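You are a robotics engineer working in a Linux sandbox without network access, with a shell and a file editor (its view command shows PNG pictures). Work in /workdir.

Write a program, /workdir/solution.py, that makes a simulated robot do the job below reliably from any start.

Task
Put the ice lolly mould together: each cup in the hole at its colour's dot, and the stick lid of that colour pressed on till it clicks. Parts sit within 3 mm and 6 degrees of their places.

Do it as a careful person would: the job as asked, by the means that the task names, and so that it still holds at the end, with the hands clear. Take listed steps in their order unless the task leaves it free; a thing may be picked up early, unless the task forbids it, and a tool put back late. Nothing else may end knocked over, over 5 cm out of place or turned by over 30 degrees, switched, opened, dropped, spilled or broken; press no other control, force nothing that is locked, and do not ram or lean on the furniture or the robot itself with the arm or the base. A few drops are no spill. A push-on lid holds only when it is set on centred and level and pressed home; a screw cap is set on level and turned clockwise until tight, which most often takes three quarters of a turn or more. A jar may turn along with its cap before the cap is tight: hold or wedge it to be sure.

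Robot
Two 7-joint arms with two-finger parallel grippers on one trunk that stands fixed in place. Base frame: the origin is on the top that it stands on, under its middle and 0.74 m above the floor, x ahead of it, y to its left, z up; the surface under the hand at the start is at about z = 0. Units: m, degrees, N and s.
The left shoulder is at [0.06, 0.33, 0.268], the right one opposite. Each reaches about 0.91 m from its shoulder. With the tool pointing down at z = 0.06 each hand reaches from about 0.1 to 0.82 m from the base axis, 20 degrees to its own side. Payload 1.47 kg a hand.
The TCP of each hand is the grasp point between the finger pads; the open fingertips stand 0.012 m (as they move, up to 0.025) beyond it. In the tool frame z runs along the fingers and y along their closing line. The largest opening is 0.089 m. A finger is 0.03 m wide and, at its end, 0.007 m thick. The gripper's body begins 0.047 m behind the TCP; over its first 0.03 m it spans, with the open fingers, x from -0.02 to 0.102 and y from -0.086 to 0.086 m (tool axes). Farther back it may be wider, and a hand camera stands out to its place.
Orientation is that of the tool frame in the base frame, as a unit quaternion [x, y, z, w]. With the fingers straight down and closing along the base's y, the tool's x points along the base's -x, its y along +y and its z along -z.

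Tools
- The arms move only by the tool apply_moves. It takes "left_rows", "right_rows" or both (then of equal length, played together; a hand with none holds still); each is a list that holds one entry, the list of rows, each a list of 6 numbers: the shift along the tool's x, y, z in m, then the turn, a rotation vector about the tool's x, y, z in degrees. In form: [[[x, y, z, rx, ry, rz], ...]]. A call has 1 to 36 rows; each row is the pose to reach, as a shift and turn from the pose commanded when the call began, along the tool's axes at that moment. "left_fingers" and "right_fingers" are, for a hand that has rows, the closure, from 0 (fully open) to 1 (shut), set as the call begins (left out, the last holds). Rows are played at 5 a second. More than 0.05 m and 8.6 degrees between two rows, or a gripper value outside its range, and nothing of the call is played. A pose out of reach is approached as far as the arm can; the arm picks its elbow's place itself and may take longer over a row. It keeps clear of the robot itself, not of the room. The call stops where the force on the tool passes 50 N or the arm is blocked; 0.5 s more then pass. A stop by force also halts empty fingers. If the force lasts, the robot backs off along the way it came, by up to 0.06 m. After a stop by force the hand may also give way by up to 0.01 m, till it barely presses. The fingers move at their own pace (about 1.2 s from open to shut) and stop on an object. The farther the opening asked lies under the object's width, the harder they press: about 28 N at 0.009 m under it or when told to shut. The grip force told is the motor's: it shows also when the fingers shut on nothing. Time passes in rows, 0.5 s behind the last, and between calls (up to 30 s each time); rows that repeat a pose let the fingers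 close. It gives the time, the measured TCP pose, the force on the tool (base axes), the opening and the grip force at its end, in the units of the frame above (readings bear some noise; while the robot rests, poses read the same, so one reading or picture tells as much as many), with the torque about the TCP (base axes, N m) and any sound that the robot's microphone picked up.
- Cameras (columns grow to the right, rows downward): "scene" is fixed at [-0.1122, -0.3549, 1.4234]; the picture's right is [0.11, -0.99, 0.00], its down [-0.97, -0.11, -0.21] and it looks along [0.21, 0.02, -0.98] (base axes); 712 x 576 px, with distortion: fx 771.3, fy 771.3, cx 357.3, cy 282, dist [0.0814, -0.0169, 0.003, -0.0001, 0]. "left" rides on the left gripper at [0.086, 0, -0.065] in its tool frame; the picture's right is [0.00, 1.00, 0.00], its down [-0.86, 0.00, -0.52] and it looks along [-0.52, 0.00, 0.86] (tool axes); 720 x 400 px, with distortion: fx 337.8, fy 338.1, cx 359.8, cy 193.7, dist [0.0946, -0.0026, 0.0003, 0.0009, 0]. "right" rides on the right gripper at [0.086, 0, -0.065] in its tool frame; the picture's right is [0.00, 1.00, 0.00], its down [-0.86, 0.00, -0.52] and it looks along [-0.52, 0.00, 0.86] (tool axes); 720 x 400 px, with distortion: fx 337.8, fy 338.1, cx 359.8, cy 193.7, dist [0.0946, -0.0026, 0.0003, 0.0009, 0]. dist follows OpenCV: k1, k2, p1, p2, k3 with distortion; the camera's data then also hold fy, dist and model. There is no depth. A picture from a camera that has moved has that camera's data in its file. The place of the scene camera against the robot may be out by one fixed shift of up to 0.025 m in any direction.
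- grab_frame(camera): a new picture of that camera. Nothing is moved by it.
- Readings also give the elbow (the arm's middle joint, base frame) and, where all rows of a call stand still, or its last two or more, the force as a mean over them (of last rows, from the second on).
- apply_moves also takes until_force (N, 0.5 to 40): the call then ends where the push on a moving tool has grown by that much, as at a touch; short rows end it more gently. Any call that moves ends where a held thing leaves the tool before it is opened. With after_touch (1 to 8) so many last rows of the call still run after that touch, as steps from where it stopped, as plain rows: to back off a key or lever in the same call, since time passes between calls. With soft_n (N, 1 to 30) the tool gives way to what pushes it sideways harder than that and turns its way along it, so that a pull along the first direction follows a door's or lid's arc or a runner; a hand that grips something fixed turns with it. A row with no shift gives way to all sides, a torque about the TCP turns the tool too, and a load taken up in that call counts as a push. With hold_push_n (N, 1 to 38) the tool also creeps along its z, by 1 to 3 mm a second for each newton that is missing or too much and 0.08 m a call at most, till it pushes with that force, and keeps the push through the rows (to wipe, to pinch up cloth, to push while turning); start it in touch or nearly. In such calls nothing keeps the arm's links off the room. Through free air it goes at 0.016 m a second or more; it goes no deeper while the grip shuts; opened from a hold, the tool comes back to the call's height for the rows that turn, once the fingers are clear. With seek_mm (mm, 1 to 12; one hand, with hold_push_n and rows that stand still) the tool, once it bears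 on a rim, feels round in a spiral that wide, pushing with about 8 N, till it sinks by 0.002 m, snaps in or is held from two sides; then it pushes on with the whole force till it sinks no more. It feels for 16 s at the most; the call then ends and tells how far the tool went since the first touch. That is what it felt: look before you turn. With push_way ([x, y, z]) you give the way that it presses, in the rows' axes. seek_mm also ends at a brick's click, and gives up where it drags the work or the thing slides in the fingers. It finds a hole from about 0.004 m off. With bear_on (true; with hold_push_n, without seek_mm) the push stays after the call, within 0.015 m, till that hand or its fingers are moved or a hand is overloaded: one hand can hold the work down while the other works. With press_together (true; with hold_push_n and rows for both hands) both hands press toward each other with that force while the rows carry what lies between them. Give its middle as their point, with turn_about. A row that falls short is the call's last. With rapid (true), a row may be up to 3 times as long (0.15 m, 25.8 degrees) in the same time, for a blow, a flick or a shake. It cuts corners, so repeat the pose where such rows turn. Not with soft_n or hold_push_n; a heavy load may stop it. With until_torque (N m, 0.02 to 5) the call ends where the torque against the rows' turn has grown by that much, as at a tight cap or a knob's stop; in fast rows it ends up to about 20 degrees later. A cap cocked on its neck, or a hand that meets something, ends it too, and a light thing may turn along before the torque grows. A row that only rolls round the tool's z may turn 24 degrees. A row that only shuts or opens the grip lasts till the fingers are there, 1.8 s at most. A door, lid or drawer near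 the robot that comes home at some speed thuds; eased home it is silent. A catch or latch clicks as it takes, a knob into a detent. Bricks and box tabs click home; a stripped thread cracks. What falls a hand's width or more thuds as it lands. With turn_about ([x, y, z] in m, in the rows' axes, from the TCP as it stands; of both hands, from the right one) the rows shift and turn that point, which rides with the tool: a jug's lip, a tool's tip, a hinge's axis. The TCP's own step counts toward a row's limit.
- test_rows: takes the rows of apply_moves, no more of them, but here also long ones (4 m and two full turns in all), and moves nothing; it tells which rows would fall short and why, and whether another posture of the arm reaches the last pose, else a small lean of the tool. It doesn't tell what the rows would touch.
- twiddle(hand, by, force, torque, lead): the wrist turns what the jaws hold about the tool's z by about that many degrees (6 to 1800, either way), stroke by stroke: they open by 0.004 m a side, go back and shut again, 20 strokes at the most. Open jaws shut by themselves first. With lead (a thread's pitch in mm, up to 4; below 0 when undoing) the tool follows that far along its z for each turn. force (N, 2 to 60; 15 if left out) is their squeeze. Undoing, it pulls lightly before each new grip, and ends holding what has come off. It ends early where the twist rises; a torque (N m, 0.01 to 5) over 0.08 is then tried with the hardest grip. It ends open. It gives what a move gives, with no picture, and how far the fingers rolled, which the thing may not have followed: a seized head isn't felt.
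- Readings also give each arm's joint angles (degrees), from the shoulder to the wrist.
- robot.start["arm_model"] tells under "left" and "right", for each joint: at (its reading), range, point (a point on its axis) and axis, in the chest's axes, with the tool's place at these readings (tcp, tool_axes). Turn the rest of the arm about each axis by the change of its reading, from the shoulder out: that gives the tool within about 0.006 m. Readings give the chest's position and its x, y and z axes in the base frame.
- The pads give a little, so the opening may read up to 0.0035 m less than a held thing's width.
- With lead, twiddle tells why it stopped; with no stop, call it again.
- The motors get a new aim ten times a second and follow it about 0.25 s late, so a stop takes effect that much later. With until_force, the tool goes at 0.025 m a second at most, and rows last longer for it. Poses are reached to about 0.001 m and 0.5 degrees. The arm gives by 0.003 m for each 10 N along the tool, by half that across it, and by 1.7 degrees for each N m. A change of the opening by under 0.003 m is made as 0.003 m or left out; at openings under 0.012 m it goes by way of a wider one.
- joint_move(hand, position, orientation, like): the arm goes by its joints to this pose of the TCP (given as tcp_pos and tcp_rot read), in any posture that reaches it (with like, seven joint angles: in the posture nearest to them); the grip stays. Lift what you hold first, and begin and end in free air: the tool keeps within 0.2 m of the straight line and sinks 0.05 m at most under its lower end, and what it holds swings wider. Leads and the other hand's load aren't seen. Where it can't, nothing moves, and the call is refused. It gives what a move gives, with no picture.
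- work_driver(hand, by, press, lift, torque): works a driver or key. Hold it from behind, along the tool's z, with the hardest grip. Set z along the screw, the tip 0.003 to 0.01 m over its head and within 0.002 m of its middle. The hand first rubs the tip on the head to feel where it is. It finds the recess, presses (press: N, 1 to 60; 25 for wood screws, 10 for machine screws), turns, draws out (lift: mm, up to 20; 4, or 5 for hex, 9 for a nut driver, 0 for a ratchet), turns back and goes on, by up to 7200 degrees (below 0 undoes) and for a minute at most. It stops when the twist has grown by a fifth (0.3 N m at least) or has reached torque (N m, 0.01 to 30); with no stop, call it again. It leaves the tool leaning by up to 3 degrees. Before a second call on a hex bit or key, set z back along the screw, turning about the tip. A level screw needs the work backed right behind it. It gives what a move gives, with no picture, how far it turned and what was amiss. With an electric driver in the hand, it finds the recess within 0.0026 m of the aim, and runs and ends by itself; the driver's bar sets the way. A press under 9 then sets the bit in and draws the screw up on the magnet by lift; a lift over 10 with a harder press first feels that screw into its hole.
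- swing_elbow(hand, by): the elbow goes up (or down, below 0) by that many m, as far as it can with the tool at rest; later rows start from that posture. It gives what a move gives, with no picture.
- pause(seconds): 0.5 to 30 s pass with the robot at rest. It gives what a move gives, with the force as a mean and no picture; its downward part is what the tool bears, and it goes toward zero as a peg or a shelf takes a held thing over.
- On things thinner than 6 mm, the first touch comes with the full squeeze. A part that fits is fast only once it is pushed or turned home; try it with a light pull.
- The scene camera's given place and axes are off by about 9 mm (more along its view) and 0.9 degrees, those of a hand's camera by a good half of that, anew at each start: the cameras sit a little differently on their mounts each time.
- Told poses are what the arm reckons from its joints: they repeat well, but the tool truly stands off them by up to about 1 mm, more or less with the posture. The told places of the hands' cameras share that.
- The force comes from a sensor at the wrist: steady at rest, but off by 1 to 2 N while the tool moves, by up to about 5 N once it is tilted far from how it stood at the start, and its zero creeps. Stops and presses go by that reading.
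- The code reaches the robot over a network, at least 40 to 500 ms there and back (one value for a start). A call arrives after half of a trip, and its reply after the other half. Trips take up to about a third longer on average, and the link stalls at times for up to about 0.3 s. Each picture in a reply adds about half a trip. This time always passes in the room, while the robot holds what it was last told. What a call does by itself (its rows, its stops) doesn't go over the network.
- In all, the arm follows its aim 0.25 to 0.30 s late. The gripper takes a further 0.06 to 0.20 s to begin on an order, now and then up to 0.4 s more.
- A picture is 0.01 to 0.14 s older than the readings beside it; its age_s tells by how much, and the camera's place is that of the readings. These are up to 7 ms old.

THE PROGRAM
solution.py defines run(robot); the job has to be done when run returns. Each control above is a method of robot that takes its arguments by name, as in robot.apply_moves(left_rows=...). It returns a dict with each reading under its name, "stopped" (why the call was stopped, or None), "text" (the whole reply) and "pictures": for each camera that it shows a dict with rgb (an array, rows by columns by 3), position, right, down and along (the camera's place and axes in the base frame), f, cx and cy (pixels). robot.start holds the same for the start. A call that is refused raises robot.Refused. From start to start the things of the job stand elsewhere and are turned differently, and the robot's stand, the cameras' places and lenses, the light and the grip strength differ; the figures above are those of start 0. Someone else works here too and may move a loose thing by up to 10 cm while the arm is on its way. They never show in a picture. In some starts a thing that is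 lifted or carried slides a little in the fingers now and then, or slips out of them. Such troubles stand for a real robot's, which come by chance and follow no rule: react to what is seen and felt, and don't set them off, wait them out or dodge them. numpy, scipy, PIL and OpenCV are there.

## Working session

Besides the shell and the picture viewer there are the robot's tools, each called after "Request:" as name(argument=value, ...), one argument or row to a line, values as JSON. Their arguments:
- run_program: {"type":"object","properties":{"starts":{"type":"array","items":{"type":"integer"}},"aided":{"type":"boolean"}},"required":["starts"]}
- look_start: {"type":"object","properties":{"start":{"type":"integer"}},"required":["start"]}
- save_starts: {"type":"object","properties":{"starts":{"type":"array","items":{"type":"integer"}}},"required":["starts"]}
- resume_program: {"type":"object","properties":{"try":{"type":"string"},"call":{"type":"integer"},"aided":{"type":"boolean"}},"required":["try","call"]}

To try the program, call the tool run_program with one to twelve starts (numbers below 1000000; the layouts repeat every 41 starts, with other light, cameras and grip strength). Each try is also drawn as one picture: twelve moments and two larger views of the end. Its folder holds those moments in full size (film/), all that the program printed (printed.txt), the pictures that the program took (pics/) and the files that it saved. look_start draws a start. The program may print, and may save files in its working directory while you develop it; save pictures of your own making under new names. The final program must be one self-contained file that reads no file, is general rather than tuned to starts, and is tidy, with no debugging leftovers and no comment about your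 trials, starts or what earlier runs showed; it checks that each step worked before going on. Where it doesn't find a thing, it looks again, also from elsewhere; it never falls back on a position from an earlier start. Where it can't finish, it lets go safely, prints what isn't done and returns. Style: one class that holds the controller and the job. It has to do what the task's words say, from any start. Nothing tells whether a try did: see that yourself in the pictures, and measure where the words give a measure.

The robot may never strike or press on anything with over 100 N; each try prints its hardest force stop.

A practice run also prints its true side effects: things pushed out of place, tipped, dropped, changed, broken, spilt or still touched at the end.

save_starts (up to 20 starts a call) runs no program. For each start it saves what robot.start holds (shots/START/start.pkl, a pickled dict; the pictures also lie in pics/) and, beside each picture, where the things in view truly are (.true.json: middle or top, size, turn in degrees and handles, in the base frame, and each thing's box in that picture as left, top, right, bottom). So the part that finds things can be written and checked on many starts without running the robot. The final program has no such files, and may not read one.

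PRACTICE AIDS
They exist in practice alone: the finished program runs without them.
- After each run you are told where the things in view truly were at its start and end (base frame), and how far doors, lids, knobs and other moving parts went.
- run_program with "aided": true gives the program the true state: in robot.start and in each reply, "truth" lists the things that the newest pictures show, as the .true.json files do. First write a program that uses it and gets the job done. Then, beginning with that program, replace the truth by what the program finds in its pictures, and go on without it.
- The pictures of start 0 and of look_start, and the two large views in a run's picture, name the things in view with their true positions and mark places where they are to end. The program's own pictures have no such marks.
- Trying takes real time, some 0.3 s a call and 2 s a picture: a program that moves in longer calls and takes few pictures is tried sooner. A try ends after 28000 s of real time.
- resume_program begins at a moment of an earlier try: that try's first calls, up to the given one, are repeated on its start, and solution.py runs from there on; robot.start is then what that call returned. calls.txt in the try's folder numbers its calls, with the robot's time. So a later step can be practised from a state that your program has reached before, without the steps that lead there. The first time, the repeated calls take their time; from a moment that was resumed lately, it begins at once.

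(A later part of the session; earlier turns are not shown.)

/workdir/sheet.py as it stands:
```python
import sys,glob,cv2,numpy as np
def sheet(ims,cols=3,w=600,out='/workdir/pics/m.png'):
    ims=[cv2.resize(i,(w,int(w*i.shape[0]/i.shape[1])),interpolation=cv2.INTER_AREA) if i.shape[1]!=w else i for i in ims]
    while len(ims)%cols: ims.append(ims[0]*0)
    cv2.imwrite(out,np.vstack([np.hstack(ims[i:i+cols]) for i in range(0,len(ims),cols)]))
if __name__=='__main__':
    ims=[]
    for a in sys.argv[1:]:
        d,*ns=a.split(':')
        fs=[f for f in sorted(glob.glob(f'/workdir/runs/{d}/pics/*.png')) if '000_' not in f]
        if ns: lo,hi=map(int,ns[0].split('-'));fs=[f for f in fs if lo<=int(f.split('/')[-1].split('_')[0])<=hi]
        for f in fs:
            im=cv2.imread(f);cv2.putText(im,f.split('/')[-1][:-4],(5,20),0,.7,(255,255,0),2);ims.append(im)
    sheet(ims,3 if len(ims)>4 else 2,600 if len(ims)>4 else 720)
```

Request:
run_program(
  starts=[28,29,30,33,34,35],
  aided=true,
)

```text
start 28: the program ran to its end; ended at 1085 s after 569 calls; force stops 0; side effects: none; picture: runs/024_start28/film.png
truly, at the start (base frame, m): lolly stand middle [0.254, 0.126, 0.033], turned 77.0 degrees; red lolly cup middle [0.29, 0.327, 0.048], turned -90.0 degrees; yellow lolly cup middle [0.085, 0.425, 0.043], turned -159.0 degrees; blue lolly cup middle [0.347, 0.474, 0.043], turned -117.0 degrees; green lolly cup middle [0.36, 0.327, 0.048], turned -90.0 degrees; purple lolly cup middle [0.144, 0.535, 0.043], turned -157.0 degrees; orange lolly cup middle [0.038, 0.225, 0.043], turned 14.0 degrees; red stick lid middle [0.417, 0.001, 0.02], turned -125.0 degrees; yellow stick lid middle [0.29, -0.193, 0.054], turned -90.0 degrees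; blue stick lid middle [0.271, -0.299, 0.02], turned 90.0 degrees; green stick lid middle [0.109, -0.072, 0.02], turned -130.0 degrees; purple stick lid middle [0.377, -0.3, 0.02], turned -122.0 degrees; orange stick lid middle [0.29, -0.107, 0.054], turned -90.0 degrees; leaflet middle [0.606, 0.155, 0.133], turned -91.0 degrees; cup drainer middle [0.29, 0.37, 0.012], turned -90.0 degrees; biscuit box middle [0.65, 0.63, 0.055], turned -82.0 degrees
truly, at the end (base frame, m): lolly stand middle [0.254, 0.126, 0.033], turned 77.0 degrees; red lolly cup middle [0.207, 0.066, 0.054], turned -101.0 degrees; blue lolly cup middle [0.239, 0.199, 0.054], turned 76.0 degrees; green lolly cup middle [0.268, 0.052, 0.054], turned 77.0 degrees; purple lolly cup middle [0.283, 0.118, 0.054], turned 77.0 degrees; orange lolly cup middle [0.3, 0.184, 0.054], turned 77.0 degrees; red stick lid middle [0.207, 0.066, 0.087], turned 77.0 degrees; yellow stick lid middle [0.224, 0.132, 0.087], turned 77.0 degrees; blue stick lid middle [0.239, 0.199, 0.087], turned -102.0 degrees; green stick lid middle [0.268, 0.052, 0.087], turned 77.0 degrees; purple stick lid middle [0.283, 0.118, 0.087], turned -103.0 degrees; orange stick lid middle [0.3, 0.184, 0.087], turned -102.0 degrees
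The mould is put together.
real 1384 (robot 1168) sim 1084 calls 569

start 29: the program ran to its end; ended at 1326 s after 706 calls; force stops 0; side effects: none; picture: runs/024_start29/film.png
truly, at the start (base frame, m): lolly stand middle [0.372, 0.032, 0.033], turned 8.0 degrees; red lolly cup middle [0.361, 0.128, 0.015], turned 175.0 degrees; yellow lolly cup middle [0.26, 0.411, 0.015], turned 10.0 degrees; blue lolly cup middle [0.463, 0.294, 0.043], turned -99.0 degrees; green lolly cup middle [0.448, 0.178, 0.043], turned -149.0 degrees; purple lolly cup middle [0.429, 0.409, 0.043], turned -33.0 degrees; orange lolly cup middle [0.189, 0.184, 0.043], turned -147.0 degrees; red stick lid middle [0.446, -0.099, 0.02], turned 109.0 degrees; yellow stick lid middle [0.34, -0.293, 0.054], turned -90.0 degrees; blue stick lid middle [0.069, -0.219, 0.02], turned -70.0 degrees; green stick lid middle [0.122, -0.027, 0.02], turned 142.0 degrees; purple stick lid middle [0.41, -0.293, 0.054], turned -90.0 degrees; orange stick lid middle [0.322, -0.142, 0.02], turned 103.0 degrees; cup drainer middle [0.34, 0.27, 0.012], turned -90.0 degrees; stick block middle [0.34, -0.25, 0.028], turned -90.0 degrees; leaflet middle [0.624, 0.058, 0.133], turned -87.0 degrees
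truly, at the end (base frame, m): lolly stand middle [0.372, 0.032, 0.033], turned 8.0 degrees; red lolly cup middle [0.3, 0.055, 0.054], turned 8.0 degrees; yellow lolly cup middle [0.367, 0.063, 0.054], turned 8.0 degrees; blue lolly cup middle [0.434, 0.074, 0.054], turned -172.0 degrees; green lolly cup middle [0.309, -0.009, 0.054], turned -172.0 degrees; purple lolly cup middle [0.376, 0.0, 0.054], turned 8.0 degrees; orange lolly cup middle [0.444, 0.011, 0.054], turned -172.0 degrees; red stick lid middle [0.3, 0.055, 0.087], turned -172.0 degrees; yellow stick lid middle [0.367, 0.063, 0.087], turned -171.0 degrees; blue stick lid middle [0.434, 0.074, 0.087], turned -172.0 degrees; green stick lid middle [0.309, -0.009, 0.087], turned -172.0 degrees; purple stick lid middle [0.376, 0.0, 0.087], turned 8.0 degrees; orange stick lid middle [0.444, 0.011, 0.087], turned -172.0 degrees
the left hand missed the red cup
the left hand missed the red cup
the left hand missed the red cup
the red cup did not go in
the red cup did not go in
The mould is put together.
real 1659 (robot 1451) sim 1326 calls 706

start 30: the program ran to its end; ended at 895 s after 520 calls; force stops 0; side effects: none; picture: runs/024_start30/film.png
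truly, at the start (base frame, m): lolly stand middle [0.18, -0.039, 0.033], turned -10.0 degrees; red lolly cup middle [0.223, 0.177, 0.048], turned -124.0 degrees; yellow lolly cup middle [0.213, 0.288, 0.048], turned -124.0 degrees; blue lolly cup middle [0.429, 0.217, 0.043], turned 67.0 degrees; green lolly cup middle [0.429, 0.112, 0.043], turned 172.0 degrees; purple lolly cup middle [0.271, 0.249, 0.048], turned -124.0 degrees; orange lolly cup middle [0.165, 0.216, 0.048], turned -124.0 degrees; red stick lid middle [0.492, -0.414, 0.02], turned 52.0 degrees; yellow stick lid middle [0.308, -0.438, 0.02], turned -102.0 degrees; blue stick lid middle [0.197, -0.416, 0.02], turned -118.0 degrees; green stick lid middle [0.18, -0.199, 0.02], turned 131.0 degrees; purple stick lid middle [0.41, -0.343, 0.054], turned -90.0 degrees; orange stick lid middle [0.34, -0.257, 0.054], turned -90.0 degrees; leaflet middle [0.625, -0.048, 0.133], turned -93.0 degrees; stick block middle [0.34, -0.3, 0.028], turned -90.0 degrees; cup drainer middle [0.247, 0.213, 0.012], turned -124.0 degrees
truly, at the end (base frame, m): lolly stand middle [0.18, -0.039, 0.033], turned -10.0 degrees; red lolly cup middle [0.119, 0.005, 0.054], turned 169.0 degrees; yellow lolly cup middle [0.187, -0.008, 0.054], turned -10.0 degrees; blue lolly cup middle [0.252, -0.02, 0.054], turned 170.0 degrees; green lolly cup middle [0.108, -0.056, 0.054], turned 170.0 degrees; purple lolly cup middle [0.174, -0.071, 0.054], turned 170.0 degrees; orange lolly cup middle [0.242, -0.081, 0.054], turned -11.0 degrees; red stick lid middle [0.119, 0.005, 0.087], turned -11.0 degrees; yellow stick lid middle [0.187, -0.008, 0.087], turned -10.0 degrees; blue stick lid middle [0.252, -0.02, 0.087], turned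 169.0 degrees; green stick lid middle [0.108, -0.056, 0.087], turned 170.0 degrees; purple stick lid middle [0.174, -0.071, 0.087], turned 170.0 degrees; orange stick lid middle [0.242, -0.081, 0.087], turned 170.0 degrees
The mould is put together.
real 1249 (robot 1050) sim 895 calls 520

start 33: the program ran to its end; ended at 1163 s after 649 calls; force stops 0; side effects: none; picture: runs/024_start33/film.png
truly, at the start (base frame, m): lolly stand middle [0.186, 0.045, 0.033], turned 172.0 degrees; red lolly cup middle [0.401, 0.186, 0.048], turned -84.0 degrees; yellow lolly cup middle [0.274, 0.391, 0.043], turned 75.0 degrees; blue lolly cup middle [0.538, 0.373, 0.043], turned 126.0 degrees; green lolly cup middle [0.471, 0.193, 0.048], turned -84.0 degrees; purple lolly cup middle [0.366, 0.397, 0.043], turned 35.0 degrees; orange lolly cup middle [0.332, 0.179, 0.048], turned -84.0 degrees; red stick lid middle [0.493, -0.191, 0.02], turned 49.0 degrees; yellow stick lid middle [0.158, -0.501, 0.02], turned 120.0 degrees; blue stick lid middle [0.215, -0.294, 0.054], turned -118.0 degrees; green stick lid middle [0.396, -0.05, 0.02], turned 71.0 degrees; purple stick lid middle [0.473, -0.296, 0.02], turned 119.0 degrees; orange stick lid middle [0.281, -0.112, 0.02], turned 88.0 degrees; cup drainer middle [0.397, 0.229, 0.012], turned -84.0 degrees; stick block middle [0.297, -0.29, 0.028], turned -118.0 degrees; leaflet middle [0.654, -0.103, 0.133], turned -91.0 degrees
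truly, at the end (base frame, m): lolly stand middle [0.186, 0.045, 0.033], turned 172.0 degrees; red lolly cup middle [0.248, 0.006, 0.054], turned -9.0 degrees; yellow lolly cup middle [0.181, 0.016, 0.054], turned 171.0 degrees; blue lolly cup middle [0.113, 0.024, 0.054], turned 172.0 degrees; green lolly cup middle [0.258, 0.065, 0.054], turned 171.0 degrees; purple lolly cup middle [0.19, 0.077, 0.054], turned 172.0 degrees; orange lolly cup middle [0.122, 0.085, 0.054], turned -8.0 degrees; red stick lid middle [0.248, 0.006, 0.087], turned 170.0 degrees; yellow stick lid middle [0.181, 0.016, 0.087], turned 170.0 degrees; blue stick lid middle [0.113, 0.024, 0.087], turned 172.0 degrees; green stick lid middle [0.258, 0.065, 0.087], turned 172.0 degrees; purple stick lid middle [0.19, 0.077, 0.087], turned -9.0 degrees; orange stick lid middle [0.122, 0.085, 0.087], turned -8.0 degrees
the right arm was stopped: stopped (right hand): the held thing left the tool; the commanded pose is now the measured one
no hand gets at the green lid
no hand gets at the green lid
The mould is put together.
real 1530 (robot 1322) sim 1163 calls 649

start 34: the program ran to its end; ended at 911 s after 479 calls; force stops 0; side effects: none; picture: runs/024_start34/film.png
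truly, at the start (base frame, m): lolly stand middle [0.31, 0.142, 0.033], turned 176.0 degrees; red lolly cup middle [0.34, 0.377, 0.048], turned -90.0 degrees; yellow lolly cup middle [0.18, 0.561, 0.043], turned -156.0 degrees; blue lolly cup middle [0.55, 0.428, 0.043], turned -178.0 degrees; green lolly cup middle [0.492, 0.293, 0.043], turned 116.0 degrees; purple lolly cup middle [0.279, 0.566, 0.043], turned -97.0 degrees; orange lolly cup middle [0.191, 0.302, 0.043], turned 81.0 degrees; red stick lid middle [0.475, -0.064, 0.02], turned -35.0 degrees; yellow stick lid middle [0.311, -0.181, 0.053], turned -59.0 degrees; blue stick lid middle [0.182, -0.222, 0.02], turned -159.0 degrees; green stick lid middle [0.245, 0.001, 0.053], turned 143.0 degrees; purple stick lid middle [0.503, -0.199, 0.02], turned 125.0 degrees; orange stick lid middle [0.328, -0.048, 0.054], turned -92.0 degrees; stick block middle [0.327, -0.091, 0.028], turned -92.0 degrees; leaflet middle [0.639, 0.144, 0.133], turned -90.0 degrees; cup drainer middle [0.34, 0.42, 0.012], turned -90.0 degrees
truly, at the end (base frame, m): lolly stand middle [0.31, 0.142, 0.033], turned 176.0 degrees; red lolly cup middle [0.375, 0.106, 0.054], turned 176.0 degrees; yellow lolly cup middle [0.307, 0.112, 0.054], turned 176.0 degrees; blue lolly cup middle [0.239, 0.116, 0.054], turned -4.0 degrees; green lolly cup middle [0.38, 0.167, 0.054], turned 176.0 degrees; purple lolly cup middle [0.312, 0.172, 0.054], turned -3.0 degrees; orange lolly cup middle [0.244, 0.177, 0.054], turned 176.0 degrees; red stick lid middle [0.375, 0.106, 0.087], turned 176.0 degrees; yellow stick lid middle [0.307, 0.112, 0.087], turned -4.0 degrees; blue stick lid middle [0.239, 0.116, 0.087], turned 175.0 degrees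; green stick lid middle [0.38, 0.167, 0.087], turned 176.0 degrees; purple stick lid middle [0.312, 0.172, 0.087], turned 178.0 degrees; orange stick lid middle [0.244, 0.177, 0.087], turned -4.0 degrees
The mould is put together.
real 1163 (robot 977) sim 911 calls 479

start 35: the program ran to its end; ended at 840 s after 501 calls; force stops 0; side effects: none; picture: runs/024_start35/film.png
truly, at the start (base frame, m): lolly stand middle [0.201, 0.029, 0.033], turned -165.0 degrees; red lolly cup middle [0.275, 0.209, 0.048], turned -83.0 degrees; yellow lolly cup middle [0.195, 0.285, 0.048], turned -83.0 degrees; blue lolly cup middle [0.452, 0.388, 0.043], turned -2.0 degrees; green lolly cup middle [0.421, 0.231, 0.043], turned 83.0 degrees; purple lolly cup middle [0.229, 0.398, 0.043], turned 114.0 degrees; orange lolly cup middle [0.206, 0.2, 0.048], turned -83.0 degrees; red stick lid middle [0.419, -0.105, 0.02], turned 77.0 degrees; yellow stick lid middle [0.347, -0.327, 0.054], turned -77.0 degrees; blue stick lid middle [0.279, -0.343, 0.054], turned -77.0 degrees; green stick lid middle [0.119, -0.217, 0.02], turned -30.0 degrees; purple stick lid middle [0.415, -0.312, 0.054], turned -77.0 degrees; orange stick lid middle [0.23, -0.132, 0.02], turned -66.0 degrees; leaflet middle [0.594, -0.002, 0.133], turned -89.0 degrees; cup drainer middle [0.27, 0.251, 0.012], turned -83.0 degrees; stick block middle [0.337, -0.286, 0.028], turned -77.0 degrees
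truly, at the end (base frame, m): lolly stand middle [0.201, 0.029, 0.033], turned -165.0 degrees; red lolly cup middle [0.275, 0.016, 0.054], turned 15.0 degrees; yellow lolly cup middle [0.209, -0.002, 0.054], turned 15.0 degrees; blue lolly cup middle [0.143, -0.02, 0.054], turned 15.0 degrees; green lolly cup middle [0.258, 0.076, 0.054], turned 14.0 degrees; purple lolly cup middle [0.193, 0.058, 0.054], turned -165.0 degrees; orange lolly cup middle [0.127, 0.042, 0.054], turned -165.0 degrees; red stick lid middle [0.275, 0.016, 0.087], turned -164.0 degrees; yellow stick lid middle [0.209, -0.002, 0.087], turned -163.0 degrees; blue stick lid middle [0.143, -0.02, 0.087], turned 15.0 degrees; green stick lid middle [0.258, 0.076, 0.087], turned -165.0 degrees; purple stick lid middle [0.193, 0.058, 0.087], turned 15.0 degrees; orange stick lid middle [0.127, 0.042, 0.087], turned -163.0 degrees
The mould is put together.
real 1135 (robot 941) sim 840 calls 501
```

```bash
cd /workdir && grep -n 'red cup' runs/024_start29/trace.txt | cut -c1-150 | head -90
```

```text
4:  64  113  work_on red cup
5:  64  113   plan_pick red cup right body @7 o0.061 c2.6 e[-0.5 -0.7  0.7] t82/82 y0
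6:  64  113   plan_pick red cup right body @7 o0.061 c2.6 e[-0.5 -0.7  0.7] t82/82 y0
7:  71  157   plan_pick red cup right body @7 o0.061 c1.7 e[-0.  -0.   2.3] t82/82 y0
8:  76  169   take right red cup body w0.0428 e[-0.  -1.   0.7] t82/82 y0
9:  79  173   track_load red cup SLID n52 0.88 off [-6.1 41.8] ry-106 e[-0.2  0.1 -5.6] t23/156 y-1
10:  79  173   hand_over red cup
11:  87  186    track_load red cup SLID n130 0.65 off [-8.8 40.1] ry-111 e[-2.2  0.4 -1.2] t68/112 y1
12:  89  190    track_load red cup POOR n194 0.57 off [-8.8 40.1] ry-111 e[-2.   0.5 -1.1] t68/112 y1
13:  92  195    !! take left red cup body the left hand missed the red cup
14:  95  202   !! hand_over red cup the left hand missed the red cup
15:  95  202   hand_over red cup
16: 102  212    track_load red cup SLID n130 0.60 off [-3.4 41.9] ry-108 e[-0.1  5.1 -0.2] t68/113 y-0
17: 104  216    track_load red cup POOR n201 0.45 off [-3.4 41.9] ry-108 e[-0.2  5.  -0.2] t68/113 y-0
18: 107  222    !! take left red cup body the left hand missed the red cup
19: 110  227   !! hand_over red cup the left hand missed the red cup
20: 110  227   hand_over red cup
21: 117  239    track_load red cup SLID n129 0.64 off [-8.4 40.3] ry-109 e[-0.2  1.9 -0.7] t84/97 y1
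22: 119  243    track_load red cup POOR n199 0.58 off [-8.4 40.3] ry-109 e[-0.1  2.  -0.7] t84/97 y1
23: 123  251    !! take left red cup body the left hand missed the red cup
24: 126  257   !! hand_over red cup the left hand missed the red cup
25: 126  257  !! work_on red cup the left hand missed the red cup
27: 126  257   set_down red cup
28: 129  261    track_load red cup SLID n58 0.90 off [-5.1 42.7] ry-105 e[-2.6 -1.9 -6. ] t4/177 y0
29: 130  269    lower red cup 0.020 0.010 -> 0.0203 
30: 131  272    lower red cup -0.010 0.004 -> -0.0047 STOP
31: 136  278    let_go red cup False e[ -0.4   0.3 -22.9] t2/180 y-0
32: 136  278  work_on red cup
33: 136  278   plan_pick red cup right neck @2 o0.044 c0.8 e[ -0.4   0.3 -22.9] t2/180 y-0
34: 136  278   plan_pick red cup right neck @2 o0.044 c0.8 e[ -0.4   0.3 -22.9] t2/180 y-0
35: 139  284   plan_pick red cup right neck @3 o0.044 c-0.1 e[ -0.6   0.3 -28. ] t3/180 y-0
36: 144  296   take right red cup neck w0.0228 e[ -0.8   0.5 -29.2] t3/180 y-0
37: 147  300   track_load red cup POOR n54 0.31 off [ 0.1 -0.1] ry0 e[ -1.    0.3 -29.2] t3/180 y-0
38: 150  306    track_load red cup POOR n57 0.44 off [ 0.1 -0.1] ry0 e[ -0.1   0.5 -27.9] t0/177 y0
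39: 150  306   look_at_seat red cup stand [0.6 0.1]
40: 150  306   insert red cup
41: 151  312    lower red cup 0.065 0.015 -> 0.0647 
42: 152  312     track_load red cup POOR n55 0.43 off [ 0.1 -0.1] ry0 e[ -0.7   0.2 -28.8] t0/177 y0
43: 152  312    look_at_seat red cup stand [0.3 0.1]
44: 153  315    lower red cup 0.015 0.005 -> 0.0262 STOP
45: 157  320    track_load red cup POOR n59 0.45 off [ 0.1 -0.1] ry0 e[ -0.4  -0.2 -29.5] t0/177 y0
46: 157  320   look_at_seat red cup stand [-0.  -0.1]
47: 157  320   insert red cup
48: 158  324    lower red cup 0.065 0.015 -> 0.0645 
49: 159  324     track_load red cup POOR n55 0.43 off [ 0.1 -0.1] ry0 e[ -0.9   0.2 -29. ] t0/177 y0
50: 159  324    look_at_seat red cup stand [0.3 0.1]
51: 160  328    lower red cup 0.015 0.005 -> 0.0259 STOP
52: 164  333    track_load red cup POOR n54 0.46 off [ 0.1 -0.1] ry0 e[ -0.7  -0.6 -29.2] t0/176 y0
53: 164  333   look_at_seat red cup stand [ 0.5 -0.1]
54: 164  333   insert red cup
55: 165  338    lower red cup 0.065 0.015 -> 0.0644 
56: 166  338     track_load red cup POOR n54 0.44 off [ 0.1 -0.1] ry0 e[ -0.4  -0.2 -30.1] t0/176 y0
57: 166  338    look_at_seat red cup stand [ 0.5 -0.1]
58: 167  342    lower red cup 0.015 0.005 -> 0.0256 STOP
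59: 170  346  !! work_on red cup the red cup did not go in
61: 170  346   set_down red cup
62: 173  351    track_load red cup SLID n42 0.66 off [ 3.8 -6. ] ry-7 e[  0.6  -0.9 -23.2] t7/176 y0
63: 174  360    lower red cup 0.020 0.010 -> 0.0198 
64: 175  363    lower red cup -0.010 0.004 -> -0.0099 
65: 180  369    let_go red cup False e[  0.9  -0.7 -17.8] t6/180 y-0
146: 319  633  work_on red cup
147: 319  633   plan_pick red cup right neck @6 o0.044 c0.7 e[  0.9  -0.7 -17.8] t6/180 y-0
148: 319  633   plan_pick red cup right neck @6 o0.044 c0.7 e[  0.9  -0.7 -17.8] t6/180 y-0
149: 323  642   plan_pick red cup right neck @4 o0.044 c-0.2 e[  0.5  -0.6 -24.6] t4/180 y-1
150: 328  653   take right red cup neck w0.0224 e[  0.4   1.1 -27.5] t6/180 y-0
151: 331  657   track_load red cup POOR n57 0.29 off [0.3 0.2] ry0 e[ -0.    1.7 -27. ] t6/180 y-0
152: 334  664    track_load red cup POOR n51 0.52 off [0.3 0.2] ry0 e[ -1.2   0.5 -26.9] t0/175 y0
153: 334  664   look_at_seat red cup stand [0.2 0. ]
154: 334  664   insert red cup
155: 335  670    lower red cup 0.065 0.015 -> 0.0657 
156: 336  670     track_load red cup POOR n55 0.43 off [0.3 0.2] ry0 e[ -0.7  -0.8 -26.8] t0/175 y0
157: 336  670    look_at_seat red cup stand [0.2 0. ]
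158: 337  673    lower red cup 0.015 0.005 -> 0.0284 STOP
159: 341  678    track_load red cup POOR n52 0.54 off [0.3 0.2] ry0 e[ -1.7  -0.  -27.4] t0/174 y0
160: 341  678   look_at_seat red cup stand [0.2 0. ]
161: 341  678   insert red cup
162: 342  683    lower red cup 0.065 0.015 -> 0.0648 
163: 343  683     track_load red cup POOR n54 0.42 off [0.3 0.2] ry0 e[ -0.9  -0.6 -26.7] t0/175 y0
164: 343  683    look_at_seat red cup stand [0.2 0. ]
165: 344  686    lower red cup 0.015 0.005 -> 0.0281 STOP
166: 348  691    track_load red cup POOR n52 0.54 off [0.3 0.2] ry0 e[ -0.9  -0.4 -26.7] t0/174 y0
167: 348  691   look_at_seat red cup stand [0.2 0. ]
168: 348  691   insert red cup
169: 349  696    lower red cup 0.065 0.015 -> 0.0650 
170: 350  696     track_load red cup POOR n57 0.42 off [0.3 0.2] ry0 e[ -1.6   0.1 -27.5] t0/175 y0
171: 350  696    look_at_seat red cup stand [0.2 0. ]
172: 351  699    lower red cup 0.015 0.005 -> 0.0282 STOP
173: 354  704  !! work_on red cup the red cup did not go in
175: 354  704   set_down red cup
176: 356  706    track_load red cup POOR n52 0.49 off [0.3 0.2] ry0 e[ -0.9  -1.2 -27.2] t0/175 y0
```

```bash
cd /workdir && grep -n -B8 -A30 'left the tool' runs/024_start33/trace.txt | cut -c1-150 | head -70; grep -n 'green lid' runs/024_start33/trace.txt | cut -c1-150 | head -50
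```

```text
227- 537  955    let_go purple lid True e[-0.4  0.2 -0. ] t0/0 y-0
228- 537  955  work_on green lid
229- 537  955   plan_pick green lid right skirt @3 o0.072 c2.0 e[-0.7  0.7  1. ] t108/108 y-0
230- 537  955   plan_pick green lid right skirt @3 o0.072 c2.0 e[-0.7  0.7  1. ] t108/108 y-0
231- 544  969   plan_pick green lid right skirt @3 o0.072 c1.2 e[-0.1  0.3  0.6] t108/108 y-0
232- 549  981   take right green lid skirt w0.0524 e[-1.  -0.2  0.3] t108/108 y-0
233- 552  985   track_load green lid same n84 0.87 off [-0.4  1.5] ry-1 e[-0.5 -0.5 -0.1] t108/108 y1
234- 552  985   hand_over green lid
235: 553  989   !! hand_over green lid the right arm was stopped: stopped (right hand): the held thing left the tool; the commanded pose is now the me
236: 553  989  !! work_on green lid the right arm was stopped: stopped (right hand): the held thing left the tool; the commanded pose is now the measu
237- 553  989  recover
238- 553  989   lose green lid
239- 558  998  work_on green lid
240- 558  998   plan_pick green lid left stick @6 o0.022 c3.1 e[ 1.2 -1.3  1.2] t108/108 y-2
241- 558  998   plan_pick green lid left stick @6 o0.022 c3.1 e[ 1.2 -1.3  1.2] t108/108 y-2
242- 561 1003   plan_pick green lid None
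243- 561 1003   lose green lid
244- 561 1003  !! work_on green lid no hand gets at the green lid
245- 561 1003  recover
246- 563 1006  work_on green lid
247- 563 1006   plan_pick green lid left edges @29 o0.045 c4.8 e[0.4 0.9 0.9] t104/108 y1
248- 563 1006   plan_pick green lid left edges @29 o0.045 c4.8 e[0.4 0.9 0.9] t104/108 y1
249- 566 1012   plan_pick green lid None
250- 566 1012   lose green lid
251- 566 1012  !! work_on green lid no hand gets at the green lid
252- 566 1012  recover
253- 569 1017  work_on green lid
254- 569 1017   plan_pick green lid left stick @16 o0.022 c1.8 e[-1.1 -0.7 -1.6] t106/108 y0
255- 572 1023   plan_pick green lid left stick @16 o0.022 c1.0 e[-0.6 -0.5 -2.6] t106/108 y0
256- 577 1035   take left green lid stick w0.0115 e[ 0.8 -0.1 -0.2] t106/107 y-4
257- 580 1039   track_load green lid SLID n87 0.84 off [ 0.9 -0.3] ry-2 e[ 0.   0.3 -0.6] t107/107 y-1
258- 580 1039   set_down green lid
259- 582 1041    track_load green lid same n112 0.75 off [ 1.  -0.5] ry-2 e[ 0.1 -0.4 -0.1] t108/108 y0
260- 583 1048    lower green lid 0.020 0.010 -> 0.0198 
261- 584 1050    lower green lid -0.010 0.004 -> 0.0009 STOP
262- 589 1057    let_go green lid False e[-0.1 -0.5 -0.3] t107/108 y1
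263- 589 1057  work_on green lid
264- 589 1057   plan_pick green lid left skirt @3 o0.072 c2.2 e[-0.1 -0.5 -0.3] t107/108 y1
265- 589 1057   plan_pick green lid left skirt @3 o0.072 c2.2 e[-0.1 -0.5 -0.3] t107/108 y1
266- 592 1061   plan_pick green lid left skirt @6 o0.072 c1.5 e[ 0.3 -0.3 -0.1] t107/108 y2
228: 537  955  work_on green lid
229: 537  955   plan_pick green lid right skirt @3 o0.072 c2.0 e[-0.7  0.7  1. ] t108/108 y-0
230: 537  955   plan_pick green lid right skirt @3 o0.072 c2.0 e[-0.7  0.7  1. ] t108/108 y-0
231: 544  969   plan_pick green lid right skirt @3 o0.072 c1.2 e[-0.1  0.3  0.6] t108/108 y-0
232: 549  981   take right green lid skirt w0.0524 e[-1.  -0.2  0.3] t108/108 y-0
233: 552  985   track_load green lid same n84 0.87 off [-0.4  1.5] ry-1 e[-0.5 -0.5 -0.1] t108/108 y1
234: 552  985   hand_over green lid
235: 553  989   !! hand_over green lid the right arm was stopped: stopped (right hand): the held thing left the tool; the commanded pose is now the me
236: 553  989  !! work_on green lid the right arm was stopped: stopped (right hand): the held thing left the tool; the commanded pose is now the measu
238: 553  989   lose green lid
239: 558  998  work_on green lid
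240: 558  998   plan_pick green lid left stick @6 o0.022 c3.1 e[ 1.2 -1.3  1.2] t108/108 y-2
241: 558  998   plan_pick green lid left stick @6 o0.022 c3.1 e[ 1.2 -1.3  1.2] t108/108 y-2
242: 561 1003   plan_pick green lid None
243: 561 1003   lose green lid
244: 561 1003  !! work_on green lid no hand gets at the green lid
246: 563 1006  work_on green lid
247: 563 1006   plan_pick green lid left edges @29 o0.045 c4.8 e[0.4 0.9 0.9] t104/108 y1
248: 563 1006   plan_pick green lid left edges @29 o0.045 c4.8 e[0.4 0.9 0.9] t104/108 y1
249: 566 1012   plan_pick green lid None
250: 566 1012   lose green lid
251: 566 1012  !! work_on green lid no hand gets at the green lid
253: 569 1017  work_on green lid
254: 569 1017   plan_pick green lid left stick @16 o0.022 c1.8 e[-1.1 -0.7 -1.6] t106/108 y0
255: 572 1023   plan_pick green lid left stick @16 o0.022 c1.0 e[-0.6 -0.5 -2.6] t106/108 y0
256: 577 1035   take left green lid stick w0.0115 e[ 0.8 -0.1 -0.2] t106/107 y-4
257: 580 1039   track_load green lid SLID n87 0.84 off [ 0.9 -0.3] ry-2 e[ 0.   0.3 -0.6] t107/107 y-1
258: 580 1039   set_down green lid
259: 582 1041    track_load green lid same n112 0.75 off [ 1.  -0.5] ry-2 e[ 0.1 -0.4 -0.1] t108/108 y0
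260: 583 1048    lower green lid 0.020 0.010 -> 0.0198 
261: 584 1050    lower green lid -0.010 0.004 -> 0.0009 STOP
262: 589 1057    let_go green lid False e[-0.1 -0.5 -0.3] t107/108 y1
263: 589 1057  work_on green lid
264: 589 1057   plan_pick green lid left skirt @3 o0.072 c2.2 e[-0.1 -0.5 -0.3] t107/108 y1
265: 589 1057   plan_pick green lid left skirt @3 o0.072 c2.2 e[-0.1 -0.5 -0.3] t107/108 y1
266: 592 1061   plan_pick green lid left skirt @6 o0.072 c1.5 e[ 0.3 -0.3 -0.1] t107/108 y2
267: 597 1074   take left green lid skirt w0.0528 e[-0.1 -0.8 -0.5] t107/108 y1
268: 600 1078   track_load green lid same n97 0.82 off [0.5 0.9] ry-1 e[-0.4 -0.8 -0.7] t108/108 y1
269: 600 1078   hand_over green lid
270: 609 1095    track_load green lid SLID n157 0.88 off [ 0.8 -0.1] ry0 e[-0.5 -0.4  0.7] t27/28 y-0
271: 611 1098    track_load green lid SLID n225 0.91 off [ 0.8 -0.3] ry-0 e[-0.4 -0.3  0.7] t27/28 y-0
272: 613 1104    take right green lid handle w0.0120 e[-0.4 -1.2  0.8] t27/27 y0
273: 618 1113    track_load green lid same n57 0.84 off [ 1.  -0.3] ry-0 e[-0.9  0.2  0.2] t28/27 y-1
274: 622 1118    track_load green lid same n63 0.82 off [ 1.1 -0.9] ry-0 e[-0.8  0.4  1.1] t1/1 y-0
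275: 622 1118   look_at_seat green lid stand [-0.6  0.7] cup n83 0.90 e[ 0.2  0.1 -0.5] t0/0 y-0
276: 622 1118   insert green lid
277: 623 1122    lower green lid 0.065 0.015 -> 0.0653 
278: 624 1122     track_load green lid same n51 0.75 off [ 0.5 -0.4] ry0 e[-0.9 -0.4  0.8] t0/0 y0
279: 624 1122    look_at_seat green lid stand [-0.6  0.7] cup n48 0.91 e[ 0.3 -0.1 -0.5] t0/0 y-0
280: 625 1126    lower green lid 0.015 0.005 -> 0.0151 
```

```bash
cd /workdir && cat rp.py pic.py calls.py; python calls.py runs/024_start29 70 80; sed -n 176,200p runs/024_start29/trace.txt | cut -c1-150; grep -n 'red cup' runs/024_start29/trace.txt | cut -c1-150 | sed -n '90,130p'
```

```text
"rp.py RUN [upto]: replays a run's log through the present program, tracing to stdout"
import sys,os
os.environ['OMP_NUM_THREADS']='1';os.environ['OPENBLAS_NUM_THREADS']='1'
from spy import *
r=Replay('runs/%s/log.pkl'%sys.argv[1])
if len(sys.argv)>2: r.log=r.log[:int(sys.argv[2])+1]
m=spy(r,sys.stdout)
try: m.run()
except End as e: print(e)
"pic.py RUN colour n n n: crops of hand pictures with the colour mask"
import sys
from offview import *
from sheet import sheet
d,col,*ns=sys.argv[1:];L=read('runs/%s/log.pkl'%d);ims=[]
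for n in ns:
    if not n.isdigit(): col=n;continue
    n=int(n)
    while L[n][0]!='grab_frame': n-=1
    h=L[n][1]['camera'];rgb=unpack(L[n][2])['pictures'][h]['rgb'];im=balance(rgb);lab=classify(im)
    a=np.clip(im*1.2,0,255).astype(np.uint8);b=a.copy();b[lab!=COLOURS.index(col)]//=4
    a=np.hstack([a[60:400,230:490],b[60:400,230:490]])[...,::-1].copy();cv2.putText(a,'%s%d'%(h[0],n),(5,20),0,.7,(255,255,0),2);ims.append(a)
sheet(ims,3,520)
import sys
from dev import *
def show(path,a=0,b=10**6):
    for i,(n,k,r) in enumerate(read(path+'/log.pkl')):
        if not a<=i<=b: continue
        h=k.get('hand') or k.get('camera') or ('left' if 'left_rows' in k else 'right')
        if n=='grab_frame': print(i,'pic',h);continue
        s=''
        if n=='joint_move': s='like %s pos %s'%(np.round(k['like']),np.round(k['position'],3))
        if n=='apply_moves': s='%d rows to %s %s'%(len(k[h+'_rows'][0]),np.round(np.array(k[h+'_rows'][0][-1])*[1e3,1e3,1e3,1,1,1],1),{x:round(y,2) for x,y in k.items() if 'rows' not in x and not isinstance(y,list)})
        if isinstance(r,str): print(i,n[:5],h,s,'REFUSED',r);continue
        if 'time_s' not in r or h+'_tcp_pos' not in r: print(i,n,r.get('text'));continue
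        print(i,n[:5],h,s,'t',r['time_s'],'q',np.round(r[h+'_joint angles']) if n!='apply_moves' else '',r[h+'_tcp_pos'],'F',r[h+'_contact_force'],'w',r[h+'_width'],(r['stopped'] or '')[-50:],r.get('heard') or '')
if __name__=='__main__': show(sys.argv[1],*map(int,sys.argv[2:]))
70 apply right 2 rows to [0. 0. 0. 0. 0. 0.] {'right_fingers': 0.31} t 156.7 q  [0.3621, 0.1341, 0.1861] F [-0.4, -0.1, 0.0] w 0.0609  
71 pic right
72 apply right 2 rows to [ 0.6 -1.7 -2.9 -1.1  0.5 -0.3] {'right_fingers': 0.31} t 158.4 q  [0.3598, 0.1341, 0.1896] F [-0.2, 0.3, 0.0] w 0.0609  
73 apply right 12 rows to [-13.2  -1.6 108.4   0.2  -0.1   0.2] {'until_force': 6} t 163.7 q  [0.3605, 0.1344, 0.0802] F [-0.2, 0.2, 0.3] w 0.0609  
74 pic right
75 apply right 9 rows to [-1.2  0.  46.2  1.   0.5  0.5] {'until_force': 4} t 167.0 q  [0.361, 0.1389, 0.0345] F [-0.3, 0.1, 0.2] w 0.0609  
76 apply right 2 rows to [0. 0. 0. 0. 0. 0.] {'right_fingers': 0.62} t 168.7 q  [0.361, 0.1388, 0.0347] F [-0.1, 0.5, 0.5] w 0.0428  
77 apply right 3 rows to [ 1.3 12.  -1.9  0.   0.   0. ] {} t 170.1 q  [0.373, 0.1386, 0.036] F [-0.1, 0.1, 0.1] w 0.0428  
78 apply right 8 rows to [  19.6   -0.2 -149.8    0.1    0.1    0. ] {} t 172.6 q  [0.374, 0.1384, 0.1874] F [-0.2, 0.1, -0.1] w 0.0428  
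79 pic right
80 joint right like [ 40.   6.   9. 104.  23.  80. -59.] pos [0.302 0.082 0.274] t 176.1 q [ 42.   6.   7. 104.  23.  80. -59.] [0.3027, 0.0817, 0.2732] F [-0.3, 0.3, -0.2] w 0.0428  
 356  706    track_load red cup POOR n52 0.49 off [0.3 0.2] ry0 e[ -0.9  -1.2 -27.2] t0/175 y0
 357  714    lower red cup 0.020 0.010 -> 0.0196 
 358  717    lower red cup -0.010 0.004 -> -0.0101 
 363  723    let_go red cup False e[ -0.9  -1.1 -22. ] t4/180 y-0
 363  723  work_on red cup
 363  723   plan_pick red cup right neck @4 o0.044 c0.3 e[ -0.9  -1.1 -22. ] t4/180 y-0
 365  726   plan_pick red cup right neck @4 o0.044 c-0.3 e[  0.2   0.1 -26.9] t4/180 y-0
 370  739   take right red cup neck w0.0224 e[  0.3   0.4 -28.2] t4/180 y-0
 373  743   track_load red cup POOR n57 0.39 off [-0.1  0.8] ry0 e[  0.3   0.5 -28. ] t4/180 y-0
 373  743   set_down red cup
 374  743    track_load red cup POOR n55 0.42 off [-0.1  0.8] ry0 e[  0.3   0.5 -27. ] t4/180 y-0
 375  751    lower red cup 0.020 0.010 -> 0.0194 
 376  754    lower red cup -0.010 0.004 -> -0.0101 
 381  760     lose red cup
 381  760    let_go red cup False e[ -2.   -2.2 -17. ] t180/176 y1
 381  760  work_on red cup
 381  760   plan_pick red cup left body @30 o0.061 c2.7 e[ -2.   -2.2 -17. ] t180/176 y1
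 381  760   plan_pick red cup left body @30 o0.061 c2.7 e[ -2.   -2.2 -17. ] t180/176 y1
 389  776   plan_pick red cup left body @30 o0.061 c1.8 e[ -2.4  -1.7 -17.2] t180/176 y1
 394  788   take left red cup body w0.0425 e[ 0.2 -0.3 -0. ] t180/180 y-0
 397  791   track_load red cup SLID n96 0.82 off [-1.6  3. ] ry2 e[-1.5  0.4 -0.6] t177/180 y-0
 397  791   hand_over red cup
 404  803    track_load red cup SLID n226 0.83 off [0.3 3.2] ry-1 e[-1.1  1.9  0.4] t102/102 y-0
 406  806    track_load red cup SLID n310 0.89 off [0.7 3. ] ry-1 e[-0.5  2.2  0.6] t102/102 y-0
 408  811    take right red cup neck w0.0252 e[-0.7  2.1 -0.6] t102/101 y-0
176: 356  706    track_load red cup POOR n52 0.49 off [0.3 0.2] ry0 e[ -0.9  -1.2 -27.2] t0/175 y0
177: 357  714    lower red cup 0.020 0.010 -> 0.0196 
178: 358  717    lower red cup -0.010 0.004 -> -0.0101 
179: 363  723    let_go red cup False e[ -0.9  -1.1 -22. ] t4/180 y-0
180: 363  723  work_on red cup
181: 363  723   plan_pick red cup right neck @4 o0.044 c0.3 e[ -0.9  -1.1 -22. ] t4/180 y-0
182: 365  726   plan_pick red cup right neck @4 o0.044 c-0.3 e[  0.2   0.1 -26.9] t4/180 y-0
183: 370  739   take right red cup neck w0.0224 e[  0.3   0.4 -28.2] t4/180 y-0
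184: 373  743   track_load red cup POOR n57 0.39 off [-0.1  0.8] ry0 e[  0.3   0.5 -28. ] t4/180 y-0
185: 373  743   set_down red cup
186: 374  743    track_load red cup POOR n55 0.42 off [-0.1  0.8] ry0 e[  0.3   0.5 -27. ] t4/180 y-0
187: 375  751    lower red cup 0.020 0.010 -> 0.0194 
188: 376  754    lower red cup -0.010 0.004 -> -0.0101 
189: 381  760     lose red cup
190: 381  760    let_go red cup False e[ -2.   -2.2 -17. ] t180/176 y1
191: 381  760  work_on red cup
192: 381  760   plan_pick red cup left body @30 o0.061 c2.7 e[ -2.   -2.2 -17. ] t180/176 y1
193: 381  760   plan_pick red cup left body @30 o0.061 c2.7 e[ -2.   -2.2 -17. ] t180/176 y1
194: 389  776   plan_pick red cup left body @30 o0.061 c1.8 e[ -2.4  -1.7 -17.2] t180/176 y1
195: 394  788   take left red cup body w0.0425 e[ 0.2 -0.3 -0. ] t180/180 y-0
196: 397  791   track_load red cup SLID n96 0.82 off [-1.6  3. ] ry2 e[-1.5  0.4 -0.6] t177/180 y-0
197: 397  791   hand_over red cup
198: 404  803    track_load red cup SLID n226 0.83 off [0.3 3.2] ry-1 e[-1.1  1.9  0.4] t102/102 y-0
199: 406  806    track_load red cup SLID n310 0.89 off [0.7 3. ] ry-1 e[-0.5  2.2  0.6] t102/102 y-0
200: 408  811    take right red cup neck w0.0252 e[-0.7  2.1 -0.6] t102/101 y-0
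201: 414  820    track_load red cup SLID n72 0.87 off [ 0.2 -1.6] ry-0 e[0.5 1.1 0. ] t102/101 y-0
202: 417  827    track_load red cup SLID n60 0.92 off [ 0.8 -3.8] ry-0 e[0.3 0.5 0.7] t1/0 y1
203: 417  827   look_at_seat red cup stand [0.4 0.2]
204: 417  827   insert red cup
205: 418  833    lower red cup 0.065 0.015 -> 0.0657 
206: 419  833     track_load red cup same n59 0.92 off [ 1.1 -3.5] ry-0 e[ 0.6 -0.4 -0.2] t0/0 y-0
207: 419  833    look_at_seat red cup stand [0.4 0.2]
208: 420  837    lower red cup 0.015 0.005 -> 0.0147 
209: 421  840    lower red cup -0.008 0.003 -> -0.0002 STOP
210: 426  846    let_go red cup True e[-0.3 -0.8 -0.5] t0/0 y0
```

```bash
cd /workdir && python pic.py 024_start29 red 71 74 79 87 89 147 2>&1 | tail -3
```

```text
(no output)
```

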